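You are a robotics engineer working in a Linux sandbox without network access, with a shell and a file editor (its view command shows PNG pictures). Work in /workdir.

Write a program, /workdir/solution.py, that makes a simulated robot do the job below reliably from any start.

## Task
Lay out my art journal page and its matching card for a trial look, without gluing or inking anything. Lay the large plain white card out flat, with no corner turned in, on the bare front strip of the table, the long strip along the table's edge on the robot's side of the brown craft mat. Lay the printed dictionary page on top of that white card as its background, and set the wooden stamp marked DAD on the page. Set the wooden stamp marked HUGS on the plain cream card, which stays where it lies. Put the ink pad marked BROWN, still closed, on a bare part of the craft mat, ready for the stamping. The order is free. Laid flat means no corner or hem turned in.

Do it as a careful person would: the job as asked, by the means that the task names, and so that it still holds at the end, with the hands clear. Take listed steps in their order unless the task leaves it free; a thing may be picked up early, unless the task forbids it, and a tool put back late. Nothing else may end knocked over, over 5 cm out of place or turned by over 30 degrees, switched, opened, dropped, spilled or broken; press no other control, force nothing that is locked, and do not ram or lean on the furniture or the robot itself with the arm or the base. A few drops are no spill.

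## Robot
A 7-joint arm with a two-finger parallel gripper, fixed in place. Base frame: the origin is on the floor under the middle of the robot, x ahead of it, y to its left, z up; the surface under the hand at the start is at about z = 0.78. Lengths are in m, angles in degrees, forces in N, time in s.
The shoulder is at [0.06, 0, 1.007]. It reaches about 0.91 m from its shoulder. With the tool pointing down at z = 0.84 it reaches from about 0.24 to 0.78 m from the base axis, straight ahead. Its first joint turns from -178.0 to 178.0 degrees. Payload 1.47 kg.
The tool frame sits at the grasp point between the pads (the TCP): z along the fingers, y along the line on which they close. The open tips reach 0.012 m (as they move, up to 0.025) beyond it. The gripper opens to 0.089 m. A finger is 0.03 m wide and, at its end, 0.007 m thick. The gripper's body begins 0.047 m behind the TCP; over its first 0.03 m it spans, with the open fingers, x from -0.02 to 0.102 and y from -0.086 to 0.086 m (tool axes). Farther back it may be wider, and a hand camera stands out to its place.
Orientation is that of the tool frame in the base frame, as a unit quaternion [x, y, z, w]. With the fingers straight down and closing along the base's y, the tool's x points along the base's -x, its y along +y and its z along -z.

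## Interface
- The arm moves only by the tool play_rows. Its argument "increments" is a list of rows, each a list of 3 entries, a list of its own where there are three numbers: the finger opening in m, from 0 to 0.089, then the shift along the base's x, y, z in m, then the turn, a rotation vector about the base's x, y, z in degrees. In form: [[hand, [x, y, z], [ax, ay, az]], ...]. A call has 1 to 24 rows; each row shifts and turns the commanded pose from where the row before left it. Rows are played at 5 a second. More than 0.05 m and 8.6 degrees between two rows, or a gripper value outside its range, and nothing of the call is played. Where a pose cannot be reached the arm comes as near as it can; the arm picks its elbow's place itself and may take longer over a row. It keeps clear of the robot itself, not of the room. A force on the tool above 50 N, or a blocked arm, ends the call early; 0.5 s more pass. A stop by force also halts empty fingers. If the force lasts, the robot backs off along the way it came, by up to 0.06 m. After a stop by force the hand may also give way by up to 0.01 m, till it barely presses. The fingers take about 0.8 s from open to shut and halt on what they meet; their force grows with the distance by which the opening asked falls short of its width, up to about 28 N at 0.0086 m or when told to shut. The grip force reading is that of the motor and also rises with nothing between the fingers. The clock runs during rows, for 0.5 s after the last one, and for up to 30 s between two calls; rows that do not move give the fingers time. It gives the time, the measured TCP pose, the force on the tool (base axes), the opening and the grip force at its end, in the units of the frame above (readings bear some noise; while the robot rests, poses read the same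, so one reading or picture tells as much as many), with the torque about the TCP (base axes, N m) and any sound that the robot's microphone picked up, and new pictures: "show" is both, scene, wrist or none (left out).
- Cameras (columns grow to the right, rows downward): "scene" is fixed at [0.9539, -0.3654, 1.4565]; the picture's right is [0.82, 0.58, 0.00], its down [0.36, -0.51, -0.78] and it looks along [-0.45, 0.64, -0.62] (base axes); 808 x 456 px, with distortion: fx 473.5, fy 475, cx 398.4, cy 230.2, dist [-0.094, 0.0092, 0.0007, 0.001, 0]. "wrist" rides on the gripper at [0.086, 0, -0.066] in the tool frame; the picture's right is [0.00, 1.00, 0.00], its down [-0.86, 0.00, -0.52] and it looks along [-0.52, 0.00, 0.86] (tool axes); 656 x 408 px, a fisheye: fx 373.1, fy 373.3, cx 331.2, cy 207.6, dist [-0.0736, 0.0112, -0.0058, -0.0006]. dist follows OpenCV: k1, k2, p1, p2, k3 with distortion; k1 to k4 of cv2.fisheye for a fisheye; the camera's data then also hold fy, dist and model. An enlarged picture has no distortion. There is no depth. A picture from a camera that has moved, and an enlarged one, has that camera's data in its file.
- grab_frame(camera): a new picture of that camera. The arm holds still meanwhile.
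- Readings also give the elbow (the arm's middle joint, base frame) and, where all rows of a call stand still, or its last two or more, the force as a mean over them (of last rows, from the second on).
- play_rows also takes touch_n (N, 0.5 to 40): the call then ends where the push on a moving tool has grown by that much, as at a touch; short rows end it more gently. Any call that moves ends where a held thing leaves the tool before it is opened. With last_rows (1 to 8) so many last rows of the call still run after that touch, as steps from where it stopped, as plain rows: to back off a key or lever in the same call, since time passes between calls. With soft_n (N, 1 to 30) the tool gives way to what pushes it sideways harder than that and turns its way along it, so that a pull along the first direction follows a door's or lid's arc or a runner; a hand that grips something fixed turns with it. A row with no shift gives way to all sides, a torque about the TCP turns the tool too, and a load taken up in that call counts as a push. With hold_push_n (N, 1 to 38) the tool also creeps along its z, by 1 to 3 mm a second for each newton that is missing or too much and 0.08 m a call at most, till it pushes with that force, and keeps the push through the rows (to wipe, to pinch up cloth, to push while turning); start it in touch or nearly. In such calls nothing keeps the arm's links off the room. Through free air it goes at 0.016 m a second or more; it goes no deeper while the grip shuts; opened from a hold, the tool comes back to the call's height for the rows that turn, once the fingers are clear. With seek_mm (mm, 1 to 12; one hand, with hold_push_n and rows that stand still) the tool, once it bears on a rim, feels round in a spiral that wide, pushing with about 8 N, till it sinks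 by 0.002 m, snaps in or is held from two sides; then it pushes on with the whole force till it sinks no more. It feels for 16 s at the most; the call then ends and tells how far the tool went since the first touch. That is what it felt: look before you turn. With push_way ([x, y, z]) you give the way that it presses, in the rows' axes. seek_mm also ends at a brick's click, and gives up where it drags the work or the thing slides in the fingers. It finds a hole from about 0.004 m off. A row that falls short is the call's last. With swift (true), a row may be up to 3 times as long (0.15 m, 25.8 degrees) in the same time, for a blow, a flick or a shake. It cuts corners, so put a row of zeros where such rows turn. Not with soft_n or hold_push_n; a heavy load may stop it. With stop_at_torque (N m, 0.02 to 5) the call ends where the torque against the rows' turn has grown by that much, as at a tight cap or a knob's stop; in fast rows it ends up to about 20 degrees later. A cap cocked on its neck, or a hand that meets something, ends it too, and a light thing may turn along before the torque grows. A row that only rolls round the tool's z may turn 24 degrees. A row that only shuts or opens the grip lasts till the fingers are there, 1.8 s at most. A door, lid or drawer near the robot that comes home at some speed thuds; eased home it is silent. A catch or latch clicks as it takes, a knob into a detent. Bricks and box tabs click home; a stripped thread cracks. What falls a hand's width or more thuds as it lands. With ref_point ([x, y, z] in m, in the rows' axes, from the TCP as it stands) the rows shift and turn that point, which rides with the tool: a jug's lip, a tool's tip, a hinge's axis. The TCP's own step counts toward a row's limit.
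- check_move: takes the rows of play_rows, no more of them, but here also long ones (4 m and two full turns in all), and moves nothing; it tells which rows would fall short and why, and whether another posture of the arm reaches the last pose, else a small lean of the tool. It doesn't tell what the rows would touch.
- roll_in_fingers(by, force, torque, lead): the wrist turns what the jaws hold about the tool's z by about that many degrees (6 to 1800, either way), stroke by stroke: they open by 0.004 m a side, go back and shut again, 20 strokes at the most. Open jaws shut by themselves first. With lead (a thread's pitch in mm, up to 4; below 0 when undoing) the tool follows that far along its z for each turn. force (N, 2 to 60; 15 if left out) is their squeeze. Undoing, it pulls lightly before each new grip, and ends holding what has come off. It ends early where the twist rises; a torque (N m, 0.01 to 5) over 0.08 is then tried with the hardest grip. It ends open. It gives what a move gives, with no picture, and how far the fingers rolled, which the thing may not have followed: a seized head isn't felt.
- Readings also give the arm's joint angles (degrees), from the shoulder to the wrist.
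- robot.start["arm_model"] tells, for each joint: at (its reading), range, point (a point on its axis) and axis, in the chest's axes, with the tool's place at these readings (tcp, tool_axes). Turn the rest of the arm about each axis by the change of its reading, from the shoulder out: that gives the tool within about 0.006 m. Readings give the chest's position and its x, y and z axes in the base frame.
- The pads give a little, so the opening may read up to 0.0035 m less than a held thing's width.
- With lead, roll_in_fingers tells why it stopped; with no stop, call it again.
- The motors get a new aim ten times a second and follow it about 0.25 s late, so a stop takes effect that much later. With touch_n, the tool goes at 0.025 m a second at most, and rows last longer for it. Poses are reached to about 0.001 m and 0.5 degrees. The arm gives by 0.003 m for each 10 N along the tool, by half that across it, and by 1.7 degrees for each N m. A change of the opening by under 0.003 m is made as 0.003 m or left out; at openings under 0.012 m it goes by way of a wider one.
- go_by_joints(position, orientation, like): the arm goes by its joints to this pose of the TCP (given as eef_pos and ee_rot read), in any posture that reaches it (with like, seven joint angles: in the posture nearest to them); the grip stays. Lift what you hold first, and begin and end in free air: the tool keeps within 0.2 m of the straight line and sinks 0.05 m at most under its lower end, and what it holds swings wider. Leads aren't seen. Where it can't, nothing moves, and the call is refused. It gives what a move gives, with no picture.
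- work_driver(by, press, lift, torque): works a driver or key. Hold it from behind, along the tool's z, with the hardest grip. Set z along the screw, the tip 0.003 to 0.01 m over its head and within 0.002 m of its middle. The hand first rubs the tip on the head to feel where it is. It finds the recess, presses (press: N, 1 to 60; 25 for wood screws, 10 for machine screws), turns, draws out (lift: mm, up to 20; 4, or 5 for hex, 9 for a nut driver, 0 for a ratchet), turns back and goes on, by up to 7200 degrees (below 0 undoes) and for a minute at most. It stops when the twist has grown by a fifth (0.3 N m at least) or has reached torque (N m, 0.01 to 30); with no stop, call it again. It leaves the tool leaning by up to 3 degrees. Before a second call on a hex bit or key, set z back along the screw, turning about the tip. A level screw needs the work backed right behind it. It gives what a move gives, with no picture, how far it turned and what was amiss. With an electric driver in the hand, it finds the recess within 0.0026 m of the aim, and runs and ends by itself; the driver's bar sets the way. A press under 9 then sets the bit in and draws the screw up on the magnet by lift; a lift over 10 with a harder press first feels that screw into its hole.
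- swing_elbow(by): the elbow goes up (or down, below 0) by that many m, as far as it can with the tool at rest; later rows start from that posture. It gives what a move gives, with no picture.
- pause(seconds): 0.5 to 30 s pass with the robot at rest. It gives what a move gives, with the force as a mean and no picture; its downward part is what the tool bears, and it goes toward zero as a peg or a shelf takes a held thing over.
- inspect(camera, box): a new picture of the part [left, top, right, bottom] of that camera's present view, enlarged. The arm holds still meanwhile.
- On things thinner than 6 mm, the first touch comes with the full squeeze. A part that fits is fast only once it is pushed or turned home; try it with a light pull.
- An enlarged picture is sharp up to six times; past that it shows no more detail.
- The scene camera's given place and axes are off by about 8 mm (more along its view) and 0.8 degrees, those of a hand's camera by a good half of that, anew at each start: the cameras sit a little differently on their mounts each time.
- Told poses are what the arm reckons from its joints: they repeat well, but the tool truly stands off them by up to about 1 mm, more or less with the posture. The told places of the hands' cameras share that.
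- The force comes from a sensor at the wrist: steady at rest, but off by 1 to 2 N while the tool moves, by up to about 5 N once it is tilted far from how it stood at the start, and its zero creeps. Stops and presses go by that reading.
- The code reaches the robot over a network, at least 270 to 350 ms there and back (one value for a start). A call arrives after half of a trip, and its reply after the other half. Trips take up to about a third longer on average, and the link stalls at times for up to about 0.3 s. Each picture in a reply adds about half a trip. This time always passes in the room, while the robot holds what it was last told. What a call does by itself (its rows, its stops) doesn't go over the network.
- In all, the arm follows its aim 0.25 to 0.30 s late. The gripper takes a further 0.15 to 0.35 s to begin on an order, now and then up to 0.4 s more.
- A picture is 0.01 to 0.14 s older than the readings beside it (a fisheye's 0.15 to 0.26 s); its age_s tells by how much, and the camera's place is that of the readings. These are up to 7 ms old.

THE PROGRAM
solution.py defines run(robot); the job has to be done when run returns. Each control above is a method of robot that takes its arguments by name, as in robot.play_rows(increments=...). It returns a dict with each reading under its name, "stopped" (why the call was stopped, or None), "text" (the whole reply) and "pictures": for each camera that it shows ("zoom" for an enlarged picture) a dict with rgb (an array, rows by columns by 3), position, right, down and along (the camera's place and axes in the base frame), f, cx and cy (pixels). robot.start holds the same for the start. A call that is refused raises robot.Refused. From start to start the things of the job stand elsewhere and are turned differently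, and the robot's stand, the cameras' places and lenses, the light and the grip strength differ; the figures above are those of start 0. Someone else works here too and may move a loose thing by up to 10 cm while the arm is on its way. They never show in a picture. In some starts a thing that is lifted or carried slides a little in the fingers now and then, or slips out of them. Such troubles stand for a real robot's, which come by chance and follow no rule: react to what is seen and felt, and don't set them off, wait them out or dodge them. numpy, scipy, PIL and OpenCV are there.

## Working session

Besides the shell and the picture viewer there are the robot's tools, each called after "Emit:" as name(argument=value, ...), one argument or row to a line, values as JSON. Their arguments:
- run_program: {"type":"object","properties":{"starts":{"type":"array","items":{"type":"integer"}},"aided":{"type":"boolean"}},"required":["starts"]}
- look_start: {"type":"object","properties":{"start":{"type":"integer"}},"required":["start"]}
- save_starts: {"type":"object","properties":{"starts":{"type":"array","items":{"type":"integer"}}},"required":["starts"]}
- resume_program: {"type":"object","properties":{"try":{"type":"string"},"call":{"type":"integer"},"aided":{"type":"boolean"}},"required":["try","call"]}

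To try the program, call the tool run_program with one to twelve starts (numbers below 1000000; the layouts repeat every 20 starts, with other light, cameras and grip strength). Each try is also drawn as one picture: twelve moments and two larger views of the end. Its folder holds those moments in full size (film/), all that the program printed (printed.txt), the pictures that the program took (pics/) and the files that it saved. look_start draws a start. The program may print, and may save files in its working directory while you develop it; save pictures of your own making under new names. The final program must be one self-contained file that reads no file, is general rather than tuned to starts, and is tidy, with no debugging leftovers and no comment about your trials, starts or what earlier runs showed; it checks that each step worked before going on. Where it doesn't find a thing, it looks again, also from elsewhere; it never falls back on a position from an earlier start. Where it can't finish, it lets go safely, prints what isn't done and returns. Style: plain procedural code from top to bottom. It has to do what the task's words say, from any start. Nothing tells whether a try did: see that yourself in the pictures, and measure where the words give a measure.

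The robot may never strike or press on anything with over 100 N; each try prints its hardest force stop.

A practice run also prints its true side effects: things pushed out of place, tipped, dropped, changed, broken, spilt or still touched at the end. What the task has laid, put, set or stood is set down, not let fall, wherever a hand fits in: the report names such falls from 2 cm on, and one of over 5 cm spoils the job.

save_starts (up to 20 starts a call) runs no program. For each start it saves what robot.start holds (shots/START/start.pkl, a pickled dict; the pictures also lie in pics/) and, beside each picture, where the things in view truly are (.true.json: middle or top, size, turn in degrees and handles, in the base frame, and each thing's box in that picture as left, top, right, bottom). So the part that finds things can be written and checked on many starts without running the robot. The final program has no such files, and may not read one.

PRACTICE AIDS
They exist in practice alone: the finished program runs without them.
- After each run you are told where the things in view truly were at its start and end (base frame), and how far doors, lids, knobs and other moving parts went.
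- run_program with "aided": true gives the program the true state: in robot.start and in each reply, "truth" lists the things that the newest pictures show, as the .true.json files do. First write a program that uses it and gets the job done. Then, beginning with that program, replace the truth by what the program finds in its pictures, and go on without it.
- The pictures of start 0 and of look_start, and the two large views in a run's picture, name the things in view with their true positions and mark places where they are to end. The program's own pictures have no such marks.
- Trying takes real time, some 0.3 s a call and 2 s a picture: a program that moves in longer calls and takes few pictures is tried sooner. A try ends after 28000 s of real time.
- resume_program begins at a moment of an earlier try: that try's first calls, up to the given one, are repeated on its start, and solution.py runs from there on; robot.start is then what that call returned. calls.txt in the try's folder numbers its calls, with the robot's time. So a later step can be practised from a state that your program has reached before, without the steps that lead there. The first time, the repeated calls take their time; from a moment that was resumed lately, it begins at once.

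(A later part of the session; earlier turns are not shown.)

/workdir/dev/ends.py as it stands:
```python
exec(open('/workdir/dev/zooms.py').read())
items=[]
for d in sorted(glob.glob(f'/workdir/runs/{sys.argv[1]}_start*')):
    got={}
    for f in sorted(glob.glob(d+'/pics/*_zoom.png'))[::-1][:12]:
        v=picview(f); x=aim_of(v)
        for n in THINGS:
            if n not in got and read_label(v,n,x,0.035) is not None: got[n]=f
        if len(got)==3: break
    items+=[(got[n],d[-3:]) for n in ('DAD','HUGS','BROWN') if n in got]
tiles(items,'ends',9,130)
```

View /workdir/v/ends.png

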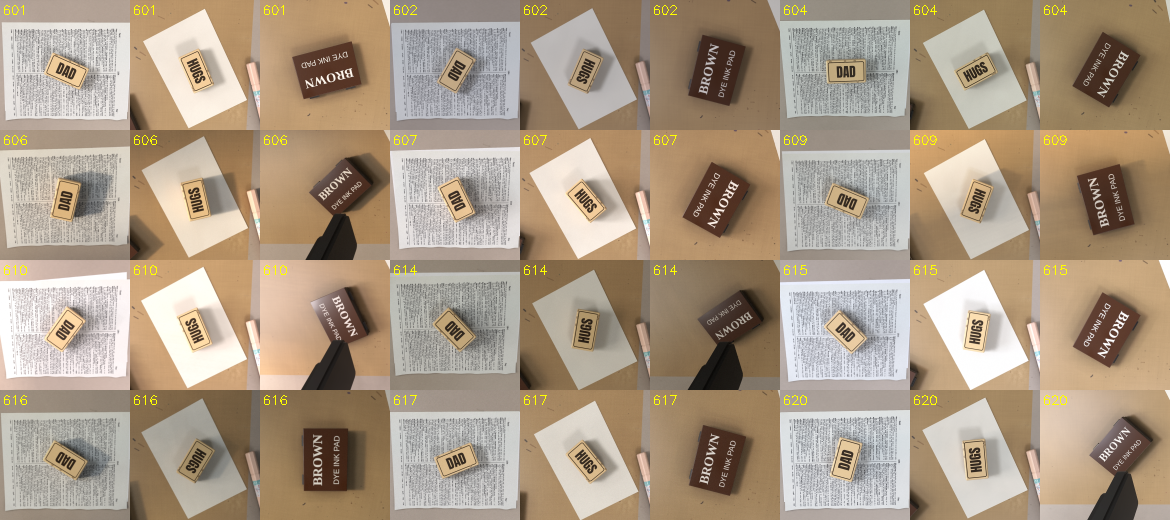

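View /workdir/runs/017_start616/film.png

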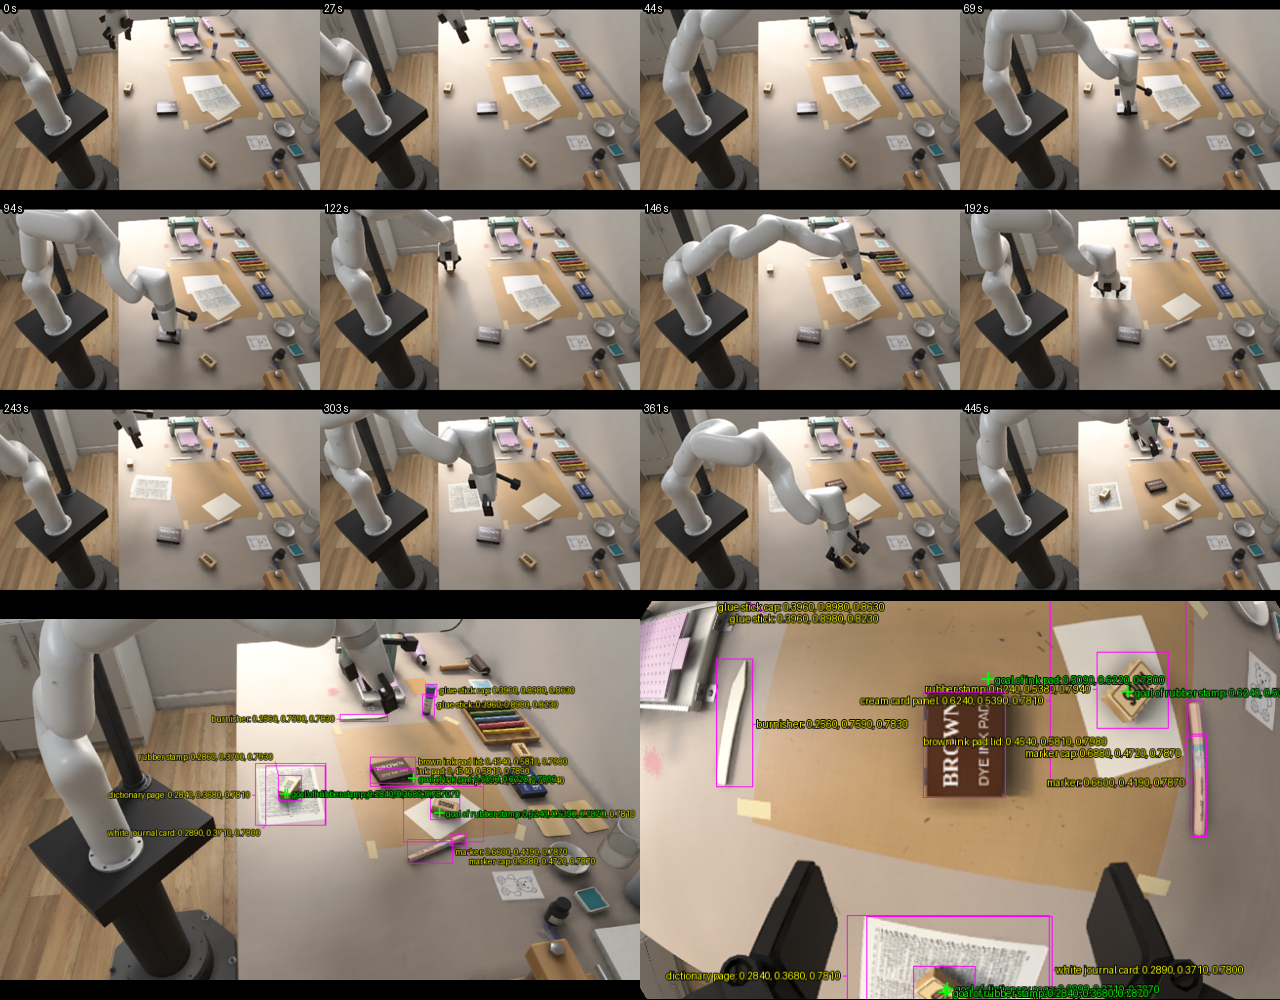

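Emit:
run_program(
  starts=[703,705,708,711,712,713,718,719],
)

```text
start 703: the program ran to its end; ended at 370 s after 194 calls; force stops 0; side effects: none; picture: runs/018_start703/film.png
truly, at the start (base frame, m): white journal card middle [0.545, 0.558, 0.781], its own corners [[0.423, 0.541, 0.781], [0.518, 0.438, 0.781], [0.667, 0.575, 0.781], [0.573, 0.678, 0.781]], 100% lying open; table front strip top [0.361, 0.29, 0.78], turned -45.0 degrees; dictionary page middle [0.64, 0.502, 0.781], its own corners [[0.518, 0.468, 0.781], [0.641, 0.375, 0.783], [0.762, 0.536, 0.783], [0.639, 0.628, 0.781]], 100% lying open; rubber stamp middle [0.029, 0.61, 0.793], turned -65.0 degrees; rubber stamp middle [0.795, 0.281, 0.793], turned 170.0 degrees; cream card panel middle [0.694, 0.467, 0.781], its own corners [[0.617, 0.407, 0.781], [0.722, 0.373, 0.781], [0.771, 0.528, 0.781], [0.666, 0.561, 0.781]], 100% lying open; ink pad middle [0.462, 0.131, 0.788], turned -117.0 degrees; craft mat top [0.58, 0.552, 0.78], turned -45.0 degrees; burnisher middle [0.327, 0.688, 0.783], turned 42.0 degrees
truly, at the end (base frame, m): white journal card middle [0.364, 0.303, 0.78], its own corners [[0.341, 0.424, 0.78], [0.243, 0.325, 0.781], [0.387, 0.182, 0.78], [0.485, 0.282, 0.78]], 100% lying open; table front strip top [0.361, 0.29, 0.78], turned -45.0 degrees; dictionary page middle [0.36, 0.298, 0.781], its own corners [[0.342, 0.423, 0.781], [0.234, 0.312, 0.783], [0.379, 0.173, 0.783], [0.486, 0.283, 0.781]], 100% lying open; rubber stamp middle [0.364, 0.299, 0.793], turned -120.0 degrees; rubber stamp middle [0.695, 0.468, 0.794], turned -159.0 degrees; cream card panel middle [0.694, 0.467, 0.781], its own corners [[0.616, 0.406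, 0.781], [0.722, 0.373, 0.781], [0.771, 0.527, 0.781], [0.665, 0.561, 0.781]], 100% lying open; ink pad middle [0.51, 0.524, 0.789], turned -101.0 degrees; craft mat top [0.58, 0.552, 0.78], turned -45.0 degrees; brown ink pad lid middle [0.51, 0.524, 0.798], turned to -0.0 degrees (shut 0.0, open 105.0); burnisher middle [0.327, 0.688, 0.783], turned 42.0 degrees; marker middle [0.731, 0.348, 0.787], turned -28.0 degrees; marker cap middle [0.759, 0.401, 0.787], turned -28.0 degrees; glue stick cap middle [0.467, 0.827, 0.863], turned -45.0 degrees; glue stick middle [0.467, 0.827, 0.823], turned -45.0 degrees
truly, parts that move: screw handle turns from 0 (shut) to 360 (open) degrees: 0 at the start, 0 to 0 on the way, 0 at the end; brown ink pad lid turns from 0 (shut) to 105 (open) degrees: -0 at the start, -0 to -0 on the way, -0 at the end; press crank turns from 0 (shut) to 360 (open) degrees: -0 at the start, -0 to -0 on the way, -0 at the end; blue ink pad lid turns from 0 (shut) to 105 (open) degrees: -0 at the start, -0 to -0 on the way, -0 at the end; embossing folder turns from 0 (shut) to 97 (open) degrees: -0 at the start, -0 to -0 on the way, -0 at the end; press carriage slides from 0 (shut) to 265 (open) mm: -0 at the start, -0 to -0 on the way, -0 at the end
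The trial layout is done.

start 705: the program ran to its end; ended at 351 s after 185 calls; force stops 0; side effects: none; picture: runs/018_start705/film.png
truly, at the start (base frame, m): white journal card middle [0.439, 0.594, 0.781], its own corners [[0.317, 0.577, 0.781], [0.412, 0.474, 0.781], [0.561, 0.611, 0.781], [0.467, 0.714, 0.781]], 100% lying open; table front strip top [0.254, 0.325, 0.78], turned -45.0 degrees; dictionary page middle [0.534, 0.537, 0.781], its own corners [[0.412, 0.504, 0.781], [0.535, 0.41, 0.783], [0.655, 0.571, 0.783], [0.533, 0.664, 0.781]], 100% lying open; rubber stamp middle [0.094, 0.514, 0.793], turned 166.0 degrees; rubber stamp middle [0.767, 0.278, 0.793], turned 25.0 degrees; cream card panel middle [0.588, 0.503, 0.781], its own corners [[0.51, 0.442, 0.781], [0.616, 0.409, 0.781], [0.665, 0.563, 0.781], [0.559, 0.597, 0.781]], 100% lying open; ink pad middle [0.497, 0.032, 0.788], turned -143.0 degrees; craft mat top [0.474, 0.587, 0.78], turned -45.0 degrees; burnisher middle [0.221, 0.723, 0.783], turned 42.0 degrees
truly, at the end (base frame, m): white journal card middle [0.255, 0.336, 0.78], its own corners [[0.231, 0.457, 0.78], [0.133, 0.357, 0.781], [0.279, 0.216, 0.78], [0.376, 0.316, 0.78]], 100% lying open; table front strip top [0.254, 0.325, 0.78], turned -45.0 degrees; dictionary page middle [0.247, 0.329, 0.781], its own corners [[0.23, 0.454, 0.781], [0.121, 0.345, 0.783], [0.264, 0.204, 0.783], [0.372, 0.312, 0.781]], 100% lying open; rubber stamp middle [0.249, 0.334, 0.793], turned 136.0 degrees; rubber stamp middle [0.589, 0.505, 0.794], turned 44.0 degrees; cream card panel middle [0.587, 0.502, 0.781], its own corners [[0.51, 0.442, 0.781], [0.616, 0.408, 0.781], [0.665, 0.563, 0.781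], [0.559, 0.596, 0.781]], 100% lying open; ink pad middle [0.416, 0.547, 0.789], turned -93.0 degrees; craft mat top [0.474, 0.587, 0.78], turned -45.0 degrees; brown ink pad lid middle [0.416, 0.547, 0.798], turned to -0.0 degrees (shut 0.0, open 105.0); marker middle [0.625, 0.383, 0.787], turned -28.0 degrees; marker cap middle [0.652, 0.436, 0.787], turned -28.0 degrees; burnisher middle [0.221, 0.723, 0.783], turned 42.0 degrees; glue stick cap middle [0.36, 0.863, 0.863], turned -45.0 degrees; glue stick middle [0.36, 0.863, 0.823], turned -45.0 degrees
truly, parts that move: brown ink pad lid turns from 0 (shut) to 105 (open) degrees: -0 at the start, -0 to -0 on the way, -0 at the end; screw handle turns from 0 (shut) to 360 (open) degrees: 0 at the start, 0 to 0 on the way, 0 at the end; press crank turns from 0 (shut) to 360 (open) degrees: -0 at the start, -0 to -0 on the way, -0 at the end; blue ink pad lid turns from 0 (shut) to 105 (open) degrees: -0 at the start, -0 to -0 on the way, -0 at the end; press platen slides from 0 (shut) to 41 (open) mm: 0 at the start, 0 to 0 on the way, 0 at the end; embossing folder turns from 0 (shut) to 97 (open) degrees: -0 at the start, -0 to -0 on the way, -0 at the end; press carriage slides from 0 (shut) to 265 (open) mm: -0 at the start, -0 to -0 on the way, -0 at the end
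BROWN slipped out of the fingers.
The trial layout is done.

start 708: the program ran to its end; ended at 364 s after 192 calls; force stops 0; side effects: none; picture: runs/018_start708/film.png
truly, at the start (base frame, m): white journal card middle [0.475, 0.559, 0.781], its own corners [[0.353, 0.541, 0.781], [0.447, 0.438, 0.781], [0.597, 0.576, 0.781], [0.502, 0.679, 0.781]], 100% lying open; table front strip top [0.29, 0.29, 0.78], turned -45.0 degrees; dictionary page middle [0.569, 0.502, 0.781], its own corners [[0.447, 0.469, 0.781], [0.571, 0.375, 0.783], [0.691, 0.536, 0.783], [0.569, 0.629, 0.781]], 100% lying open; rubber stamp middle [0.034, 0.498, 0.793], turned 43.0 degrees; rubber stamp middle [0.744, 0.281, 0.793], turned -60.0 degrees; cream card panel middle [0.623, 0.468, 0.781], its own corners [[0.546, 0.407, 0.781], [0.652, 0.374, 0.781], [0.701, 0.528, 0.781], [0.595, 0.562, 0.781]], 100% lying open; ink pad middle [0.411, 0.243, 0.788], turned -2.0 degrees; craft mat top [0.509, 0.552, 0.78], turned -45.0 degrees; brown ink pad lid middle [0.411, 0.243, 0.798], turned to -0.0 degrees (shut 0.0, open 105.0)
truly, at the end (base frame, m): white journal card middle [0.292, 0.302, 0.78], its own corners [[0.269, 0.423, 0.78], [0.17, 0.324, 0.781], [0.314, 0.181, 0.78], [0.413, 0.279, 0.78]], 100% lying open; table front strip top [0.29, 0.29, 0.78], turned -45.0 degrees; dictionary page middle [0.288, 0.296, 0.781], its own corners [[0.271, 0.422, 0.781], [0.161, 0.312, 0.783], [0.305, 0.172, 0.783], [0.413, 0.28, 0.781]], 100% lying open; rubber stamp middle [0.29, 0.297, 0.793], turned 7.0 degrees; rubber stamp middle [0.625, 0.466, 0.794], turned -35.0 degrees; cream card panel middle [0.624, 0.468, 0.781], its own corners [[0.546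, 0.408, 0.781], [0.652, 0.374, 0.781], [0.701, 0.528, 0.781], [0.595, 0.562, 0.781]], 100% lying open; ink pad middle [0.455, 0.511, 0.789], turned 22.0 degrees; craft mat top [0.509, 0.552, 0.78], turned -45.0 degrees; brown ink pad lid middle [0.455, 0.511, 0.798], turned to -0.0 degrees (shut 0.0, open 105.0); marker middle [0.66, 0.348, 0.787], turned -28.0 degrees; marker cap middle [0.688, 0.401, 0.787], turned -28.0 degrees; burnisher middle [0.256, 0.688, 0.783], turned 42.0 degrees; glue stick cap middle [0.396, 0.827, 0.863], turned -45.0 degrees; glue stick middle [0.396, 0.827, 0.823], turned -45.0 degrees
truly, parts that move: brown ink pad lid turns from 0 (shut) to 105 (open) degrees: -0 at the start, -0 to -0 on the way, -0 at the end; screw handle turns from 0 (shut) to 360 (open) degrees: 0 at the start, 0 to 0 on the way, 0 at the end; press crank turns from 0 (shut) to 360 (open) degrees: -0 at the start, -0 to -0 on the way, -0 at the end; blue ink pad lid turns from 0 (shut) to 105 (open) degrees: -0 at the start, -0 to -0 on the way, -0 at the end; embossing folder turns from 0 (shut) to 97 (open) degrees: -0 at the start, -0 to -0 on the way, -0 at the end; press carriage slides from 0 (shut) to 265 (open) mm: -0 at the start, -0 to -0 on the way, -0 at the end
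The trial layout is done.

start 711: the program ran to its end; ended at 300 s after 162 calls; force stops 0; side effects: none; picture: runs/018_start711/film.png
truly, at the start (base frame, m): white journal card middle [0.475, 0.559, 0.781], its own corners [[0.353, 0.541, 0.781], [0.447, 0.438, 0.781], [0.597, 0.576, 0.781], [0.502, 0.679, 0.781]], 100% lying open; table front strip top [0.29, 0.29, 0.78], turned -45.0 degrees; dictionary page middle [0.569, 0.502, 0.781], its own corners [[0.447, 0.469, 0.781], [0.571, 0.375, 0.783], [0.691, 0.536, 0.783], [0.569, 0.629, 0.781]], 100% lying open; rubber stamp middle [0.154, 0.543, 0.793], turned -68.0 degrees; rubber stamp middle [0.686, 0.218, 0.793], turned 86.0 degrees; cream card panel middle [0.623, 0.468, 0.781], its own corners [[0.546, 0.407, 0.781], [0.652, 0.374, 0.781], [0.701, 0.528, 0.781], [0.595, 0.562, 0.781]], 100% lying open; ink pad middle [0.643, -0.081, 0.788], turned 93.0 degrees; craft mat top [0.509, 0.552, 0.78], turned -45.0 degrees; marker middle [0.66, 0.348, 0.787], turned -28.0 degrees
truly, at the end (base frame, m): white journal card middle [0.293, 0.3, 0.78], its own corners [[0.27, 0.421, 0.78], [0.172, 0.322, 0.781], [0.316, 0.179, 0.78], [0.415, 0.278, 0.78]], 100% lying open; table front strip top [0.29, 0.29, 0.78], turned -45.0 degrees; dictionary page middle [0.284, 0.292, 0.781], its own corners [[0.269, 0.418, 0.781], [0.158, 0.309, 0.784], [0.3, 0.167, 0.783], [0.41, 0.274, 0.781]], 100% lying open; rubber stamp middle [0.288, 0.297, 0.793], turned -98.0 degrees; rubber stamp middle [0.624, 0.469, 0.794], turned 55.0 degrees; cream card panel middle [0.623, 0.468, 0.781], its own corners [[0.546, 0.407, 0.781], [0.652, 0.374, 0.781], [0.7, 0.528, 0.781], [0.595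, 0.562, 0.781]], 100% lying open; ink pad middle [0.454, 0.511, 0.789], turned 157.0 degrees; craft mat top [0.509, 0.552, 0.78], turned -45.0 degrees; brown ink pad lid middle [0.454, 0.511, 0.798], turned to -0.0 degrees (shut 0.0, open 105.0); marker middle [0.66, 0.348, 0.787], turned -28.0 degrees; marker cap middle [0.688, 0.401, 0.787], turned -28.0 degrees; burnisher middle [0.256, 0.688, 0.783], turned 42.0 degrees; glue stick cap middle [0.396, 0.827, 0.863], turned -45.0 degrees; glue stick middle [0.396, 0.827, 0.823], turned -45.0 degrees
truly, parts that move: screw handle turns from 0 (shut) to 360 (open) degrees: 0 at the start, 0 to 0 on the way, 0 at the end; brown ink pad lid turns from 0 (shut) to 105 (open) degrees: -0 at the start, -0 to -0 on the way, -0 at the end; press crank turns from 0 (shut) to 360 (open) degrees: -0 at the start, -0 to -0 on the way, -0 at the end; blue ink pad lid turns from 0 (shut) to 105 (open) degrees: -0 at the start, -0 to -0 on the way, -0 at the end; press platen slides from 0 (shut) to 41 (open) mm: 0 at the start, 0 to 0 on the way, 0 at the end
The trial layout is done.

start 712: the program ran to its end; ended at 341 s after 178 calls; force stops 0; side effects: none; picture: runs/018_start712/film.png
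truly, at the start (base frame, m): white journal card middle [0.475, 0.559, 0.781], its own corners [[0.353, 0.541, 0.781], [0.447, 0.438, 0.781], [0.597, 0.576, 0.781], [0.502, 0.679, 0.781]], 100% lying open; table front strip top [0.29, 0.29, 0.78], turned -45.0 degrees; dictionary page middle [0.569, 0.502, 0.781], its own corners [[0.447, 0.469, 0.781], [0.571, 0.375, 0.783], [0.691, 0.536, 0.783], [0.569, 0.629, 0.781]], 100% lying open; rubber stamp middle [0.198, 0.506, 0.793], turned 137.0 degrees; rubber stamp middle [0.794, 0.079, 0.793], turned -162.0 degrees; cream card panel middle [0.623, 0.468, 0.781], its own corners [[0.546, 0.407, 0.781], [0.652, 0.374, 0.781], [0.701, 0.528, 0.781], [0.595, 0.562, 0.781]], 100% lying open; ink pad middle [0.511, -0.046, 0.788], turned -102.0 degrees; craft mat top [0.509, 0.552, 0.78], turned -45.0 degrees; brown ink pad lid middle [0.511, -0.046, 0.798], turned to -0.0 degrees (shut 0.0, open 105.0); marker middle [0.66, 0.348, 0.787], turned -28.0 degrees
truly, at the end (base frame, m): white journal card middle [0.293, 0.298, 0.78], its own corners [[0.271, 0.42, 0.78], [0.172, 0.321, 0.781], [0.315, 0.177, 0.78], [0.414, 0.276, 0.78]], 100% lying open; table front strip top [0.29, 0.29, 0.78], turned -45.0 degrees; dictionary page middle [0.287, 0.294, 0.781], its own corners [[0.271, 0.42, 0.781], [0.16, 0.31, 0.783], [0.303, 0.169, 0.783], [0.412, 0.277, 0.781]], 100% lying open; rubber stamp middle [0.286, 0.297, 0.793], turned 113.0 degrees; rubber stamp middle [0.624, 0.47, 0.794], turned -125.0 degrees; cream card panel middle [0.622, 0.467, 0.781], its own corners [[0.544, 0.406, 0.781], [0.65, 0.373, 0.781], [0.699, 0.527, 0.781], [0.593, 0.561, 0.781]], 100% lying open; ink pad middle [0.453, 0.511,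 0.789], turned -38.0 degrees; craft mat top [0.509, 0.552, 0.78], turned -45.0 degrees; brown ink pad lid middle [0.453, 0.511, 0.798], turned to -0.0 degrees (shut 0.0, open 105.0)
truly, parts that move: brown ink pad lid turns from 0 (shut) to 105 (open) degrees: -0 at the start, -0 to 2.1 on the way, -0 at the end; screw handle turns from 0 (shut) to 360 (open) degrees: 0 at the start, 0 to 0 on the way, 0 at the end; press platen slides from 0 (shut) to 41 (open) mm: 0 at the start, 0 to 0 on the way, 0 at the end; blue ink pad lid turns from 0 (shut) to 105 (open) degrees: -0 at the start, -0 to -0 on the way, -0 at the end; embossing folder turns from 0 (shut) to 97 (open) degrees: -0 at the start, -0 to -0 on the way, -0 at the end; press carriage slides from 0 (shut) to 265 (open) mm: -0 at the start, -0 to -0 on the way, -0 at the end; press crank turns from 0 (shut) to 360 (open) degrees: -0 at the start, -0 to -0 on the way, -0 at the end
BROWN slipped out of the fingers.
The trial layout is done.

start 713: the program ran to its end; ended at 361 s after 189 calls; force stops 0; side effects: none; picture: runs/018_start713/film.png
truly, at the start (base frame, m): white journal card middle [0.475, 0.559, 0.781], its own corners [[0.353, 0.541, 0.781], [0.447, 0.438, 0.781], [0.597, 0.576, 0.781], [0.502, 0.679, 0.781]], 100% lying open; table front strip top [0.29, 0.29, 0.78], turned -45.0 degrees; dictionary page middle [0.569, 0.502, 0.781], its own corners [[0.447, 0.469, 0.781], [0.571, 0.375, 0.783], [0.691, 0.536, 0.783], [0.569, 0.629, 0.781]], 100% lying open; rubber stamp middle [0.232, 0.417, 0.793], turned -108.0 degrees; rubber stamp middle [0.699, 0.262, 0.793], turned 121.0 degrees; cream card panel middle [0.623, 0.468, 0.781], its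 own corners [[0.546, 0.407, 0.781], [0.652, 0.374, 0.781], [0.701, 0.528, 0.781], [0.595, 0.562, 0.781]], 100% lying open; ink pad middle [0.579, -0.138, 0.788], turned 135.0 degrees; craft mat top [0.509, 0.552, 0.78], turned -45.0 degrees; brown ink pad lid middle [0.579, -0.138, 0.798], turned to -0.0 degrees (shut 0.0, open 105.0); marker middle [0.66, 0.348, 0.787], turned -28.0 degrees
truly, at the end (base frame, m): white journal card middle [0.291, 0.297, 0.78], its own corners [[0.26, 0.416, 0.78], [0.169, 0.31, 0.781], [0.323, 0.178, 0.78], [0.414, 0.284, 0.78]], 100% lying open; table front strip top [0.29, 0.29, 0.78], turned -45.0 degrees; dictionary page middle [0.284, 0.289, 0.781], its own corners [[0.26, 0.413, 0.781], [0.157, 0.297, 0.783], [0.308, 0.165, 0.783], [0.41, 0.28, 0.781]], 100% lying open; rubber stamp middle [0.287, 0.293, 0.793], turned -127.0 degrees; rubber stamp middle [0.623, 0.468, 0.794], turned -155.0 degrees; cream card panel middle [0.622, 0.467, 0.781], its own corners [[0.545, 0.406, 0.781], [0.651, 0.373, 0.781], [0.7, 0.527, 0.781], [0.594, 0.561, 0.781]], 100% lying open; ink pad middle [0.452, 0.509, 0.789], turned -157.0 degrees; craft mat top [0.509, 0.552, 0.78], turned -45.0 degrees; brown ink pad lid middle [0.452, 0.509, 0.798], turned to -0.0 degrees (shut 0.0, open 105.0); marker middle [0.66, 0.348, 0.787], turned -28.0 degrees; marker cap middle [0.688, 0.401, 0.787], turned -28.0 degrees; burnisher middle [0.256, 0.688, 0.783], turned 42.0 degrees; glue stick cap middle [0.396, 0.827, 0.863], turned -45.0 degrees; glue stick middle [0.396, 0.827, 0.823], turned -45.0 degrees
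truly, parts that move: brown ink pad lid turns from 0 (shut) to 105 (open) degrees: -0 at the start, -0 to -0 on the way, -0 at the end; screw handle turns from 0 (shut) to 360 (open) degrees: 0 at the start, 0 to 0 on the way, 0 at the end; press crank turns from 0 (shut) to 360 (open) degrees: -0 at the start, -0 to -0 on the way, -0 at the end; blue ink pad lid turns from 0 (shut) to 105 (open) degrees: -0 at the start, -0 to -0 on the way, -0 at the end; embossing folder turns from 0 (shut) to 97 (open) degrees: -0 at the start, -0 to -0 on the way, -0 at the end; press carriage slides from 0 (shut) to 265 (open) mm: -0 at the start, -0 to -0 on the way, -0 at the end
The trial layout is done.

start 718: the program ran to its end; ended at 340 s after 186 calls; force stops 0; side effects: none; picture: runs/018_start718/film.png
truly, at the start (base frame, m): white journal card middle [0.439, 0.523, 0.781], its own corners [[0.317, 0.506, 0.781], [0.412, 0.403, 0.781], [0.561, 0.54, 0.781], [0.467, 0.643, 0.781]], 100% lying open; table front strip top [0.254, 0.255, 0.78], turned -45.0 degrees; dictionary page middle [0.534, 0.467, 0.781], its own corners [[0.412, 0.433, 0.781], [0.535, 0.339, 0.783], [0.655, 0.501, 0.783], [0.533, 0.593, 0.781]], 100% lying open; rubber stamp middle [0.133, 0.513, 0.793], turned -27.0 degrees; rubber stamp middle [0.617, 0.18, 0.793], turned -23.0 degrees; cream card panel middle [0.588, 0.432, 0.781], its own corners [[0.51, 0.372, 0.781], [0.616, 0.338, 0.781], [0.665, 0.493, 0.781], [0.559, 0.526, 0.781]], 100% lying open; ink pad middle [0.595, -0.177, 0.788], turned -151.0 degrees; craft mat top [0.474, 0.516, 0.78], turned -45.0 degrees
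truly, at the end (base frame, m): white journal card middle [0.256, 0.265, 0.78], its own corners [[0.234, 0.386, 0.78], [0.135, 0.287, 0.781], [0.279, 0.144, 0.78], [0.378, 0.243, 0.78]], 100% lying open; table front strip top [0.254, 0.255, 0.78], turned -45.0 degrees; dictionary page middle [0.248, 0.257, 0.781], its own corners [[0.232, 0.383, 0.781], [0.122, 0.273, 0.783], [0.265, 0.132, 0.783], [0.374, 0.241, 0.781]], 100% lying open; rubber stamp middle [0.251, 0.261, 0.793], turned -51.0 degrees; rubber stamp middle [0.587, 0.432, 0.794], turned -20.0 degrees; cream card panel middle [0.587, 0.432, 0.781], its own corners [[0.51, 0.371, 0.781], [0.616, 0.338, 0.781], [0.664, 0.492, 0.781], [0.558, 0.526, 0.781]], 100% lying open; ink pad middle [0.417, 0.476, 0.789], turned -82.0 degrees; craft mat top [0.474, 0.516, 0.78], turned -45.0 degrees; brown ink pad lid middle [0.417, 0.476, 0.798], turned to -0.0 degrees (shut 0.0, open 105.0); marker middle [0.625, 0.313, 0.787], turned -28.0 degrees; marker cap middle [0.652, 0.366, 0.787], turned -28.0 degrees; burnisher middle [0.221, 0.653, 0.783], turned 42.0 degrees; glue stick cap middle [0.36, 0.792, 0.863], turned -45.0 degrees; glue stick middle [0.36, 0.792, 0.823], turned -45.0 degrees
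truly, parts that move: screw handle turns from 0 (shut) to 360 (open) degrees: 0 at the start, 0 to 0 on the way, 0 at the end; press platen slides from 0 (shut) to 41 (open) mm: 0 at the start, 0 to 0 on the way, 0 at the end; brown ink pad lid turns from 0 (shut) to 105 (open) degrees: -0 at the start, -0 to -0 on the way, -0 at the end; press crank turns from 0 (shut) to 360 (open) degrees: -0 at the start, -0 to -0 on the way, -0 at the end; blue ink pad lid turns from 0 (shut) to 105 (open) degrees: -0 at the start, -0 to -0 on the way, -0 at the end; embossing folder turns from 0 (shut) to 97 (open) degrees: -0 at the start, -0 to -0 on the way, -0 at the end; press carriage slides from 0 (shut) to 265 (open) mm: -0 at the start, -0 to -0 on the way, -0 at the end; press roller turns from 0 (shut) to 360 (open) degrees: -0 at the start, -0 to -0 on the way, -0 at the end
HUGS slipped out of the fingers.
The trial layout is done.

start 719: the program ran to its end; ended at 297 s after 156 calls; force stops 0; side effects: none; picture: runs/018_start719/film.png
truly, at the start (base frame, m): white journal card middle [0.475, 0.559, 0.781], its own corners [[0.353, 0.541, 0.781], [0.447, 0.438, 0.781], [0.597, 0.576, 0.781], [0.502, 0.679, 0.781]], 100% lying open; table front strip top [0.29, 0.29, 0.78], turned -45.0 degrees; dictionary page middle [0.569, 0.502, 0.781], its own corners [[0.447, 0.469, 0.781], [0.571, 0.375, 0.783], [0.691, 0.536, 0.783], [0.569, 0.629, 0.781]], 100% lying open; rubber stamp middle [0.08, 0.351, 0.793], turned -141.0 degrees; rubber stamp middle [0.665, 0.22, 0.793], turned 44.0 degrees; cream card panel middle [0.623, 0.468, 0.781], its own corners [[0.546, 0.407, 0.781], [0.652, 0.374, 0.781], [0.701, 0.528, 0.781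], [0.595, 0.562, 0.781]], 100% lying open; ink pad middle [0.528, 0.002, 0.788], turned -141.0 degrees; craft mat top [0.509, 0.552, 0.78], turned -45.0 degrees; marker middle [0.66, 0.348, 0.787], turned -28.0 degrees; marker cap middle [0.688, 0.401, 0.787], turned -28.0 degrees; brown ink pad lid middle [0.528, 0.002, 0.798], turned to -0.0 degrees (shut 0.0, open 105.0)
truly, at the end (base frame, m): white journal card middle [0.293, 0.3, 0.78], its own corners [[0.268, 0.421, 0.78], [0.171, 0.32, 0.781], [0.318, 0.18, 0.78], [0.415, 0.281, 0.78]], 100% lying open; table front strip top [0.29, 0.29, 0.78], turned -45.0 degrees; dictionary page middle [0.285, 0.292, 0.781], its own corners [[0.268, 0.418, 0.781], [0.159, 0.307, 0.783], [0.303, 0.168, 0.783], [0.411, 0.277, 0.781]], 100% lying open; rubber stamp middle [0.29, 0.298, 0.793], turned -172.0 degrees; rubber stamp middle [0.623, 0.469, 0.794], turned 55.0 degrees; cream card panel middle [0.623, 0.467, 0.781], its own corners [[0.546, 0.407, 0.781], [0.651, 0.373, 0.781], [0.7, 0.527, 0.781], [0.594, 0.561, 0.781]], 100% lying open; ink pad middle [0.453, 0.51, 0.789], turned -83.0 degrees; craft mat top [0.509, 0.552, 0.78], turned -45.0 degrees; brown ink pad lid middle [0.453, 0.51, 0.798], turned to -0.0 degrees (shut 0.0, open 105.0)
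truly, parts that move: brown ink pad lid turns from 0 (shut) to 105 (open) degrees: -0 at the start, -0 to -0 on the way, -0 at the end; screw handle turns from 0 (shut) to 360 (open) degrees: 0 at the start, 0 to 0 on the way, 0 at the end; press crank turns from 0 (shut) to 360 (open) degrees: -0 at the start, -0 to -0 on the way, -0 at the end; blue ink pad lid turns from 0 (shut) to 105 (open) degrees: -0 at the start, -0 to -0 on the way, -0 at the end
The trial layout is done.
```

```bash
cd /workdir && python3 dev/ends.py 018; ls -la solution.py v/ends.png; python3 -c "import ast;ast.parse(open('solution.py').read());print('ok')"; wc -l solution.py
```

```text
-rw-r--r-- 1 agent agent  55995 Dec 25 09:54 solution.py
-rw-r--r-- 1 agent agent 643527 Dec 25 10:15 v/ends.png
ok
1273 solution.py
```

View /workdir/v/ends.png

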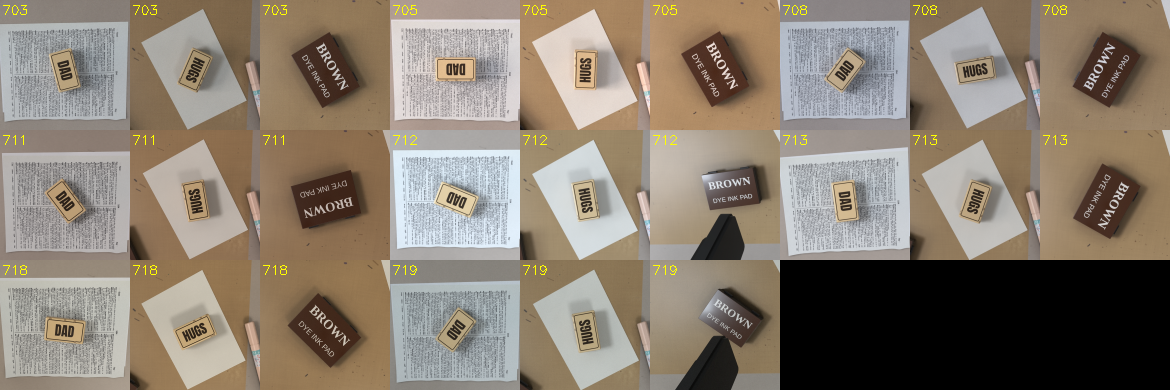

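```bash
cd /workdir && ls runs | tail -22; for d in runs/018*; do echo "== $d"; cat $d/printed.txt; done; grep -n "open(\|np.load\|imread\|pickle\|truth" solution.py
```

```text
016_start527
016_start531
017_start601
017_start602
017_start604
017_start606
017_start607
017_start609
017_start610
017_start614
017_start615
017_start616
017_start617
017_start620
018_start703
018_start705
018_start708
018_start711
018_start712
018_start713
018_start718
018_start719
== runs/018_start703
The trial layout is done.
== runs/018_start705
BROWN slipped out of the fingers.
The trial layout is done.
== runs/018_start708
The trial layout is done.
== runs/018_start711
The trial layout is done.
== runs/018_start712
BROWN slipped out of the fingers.
The trial layout is done.
== runs/018_start713
The trial layout is done.
== runs/018_start718
HUGS slipped out of the fingers.
The trial layout is done.
== runs/018_start719
The trial layout is done.
```

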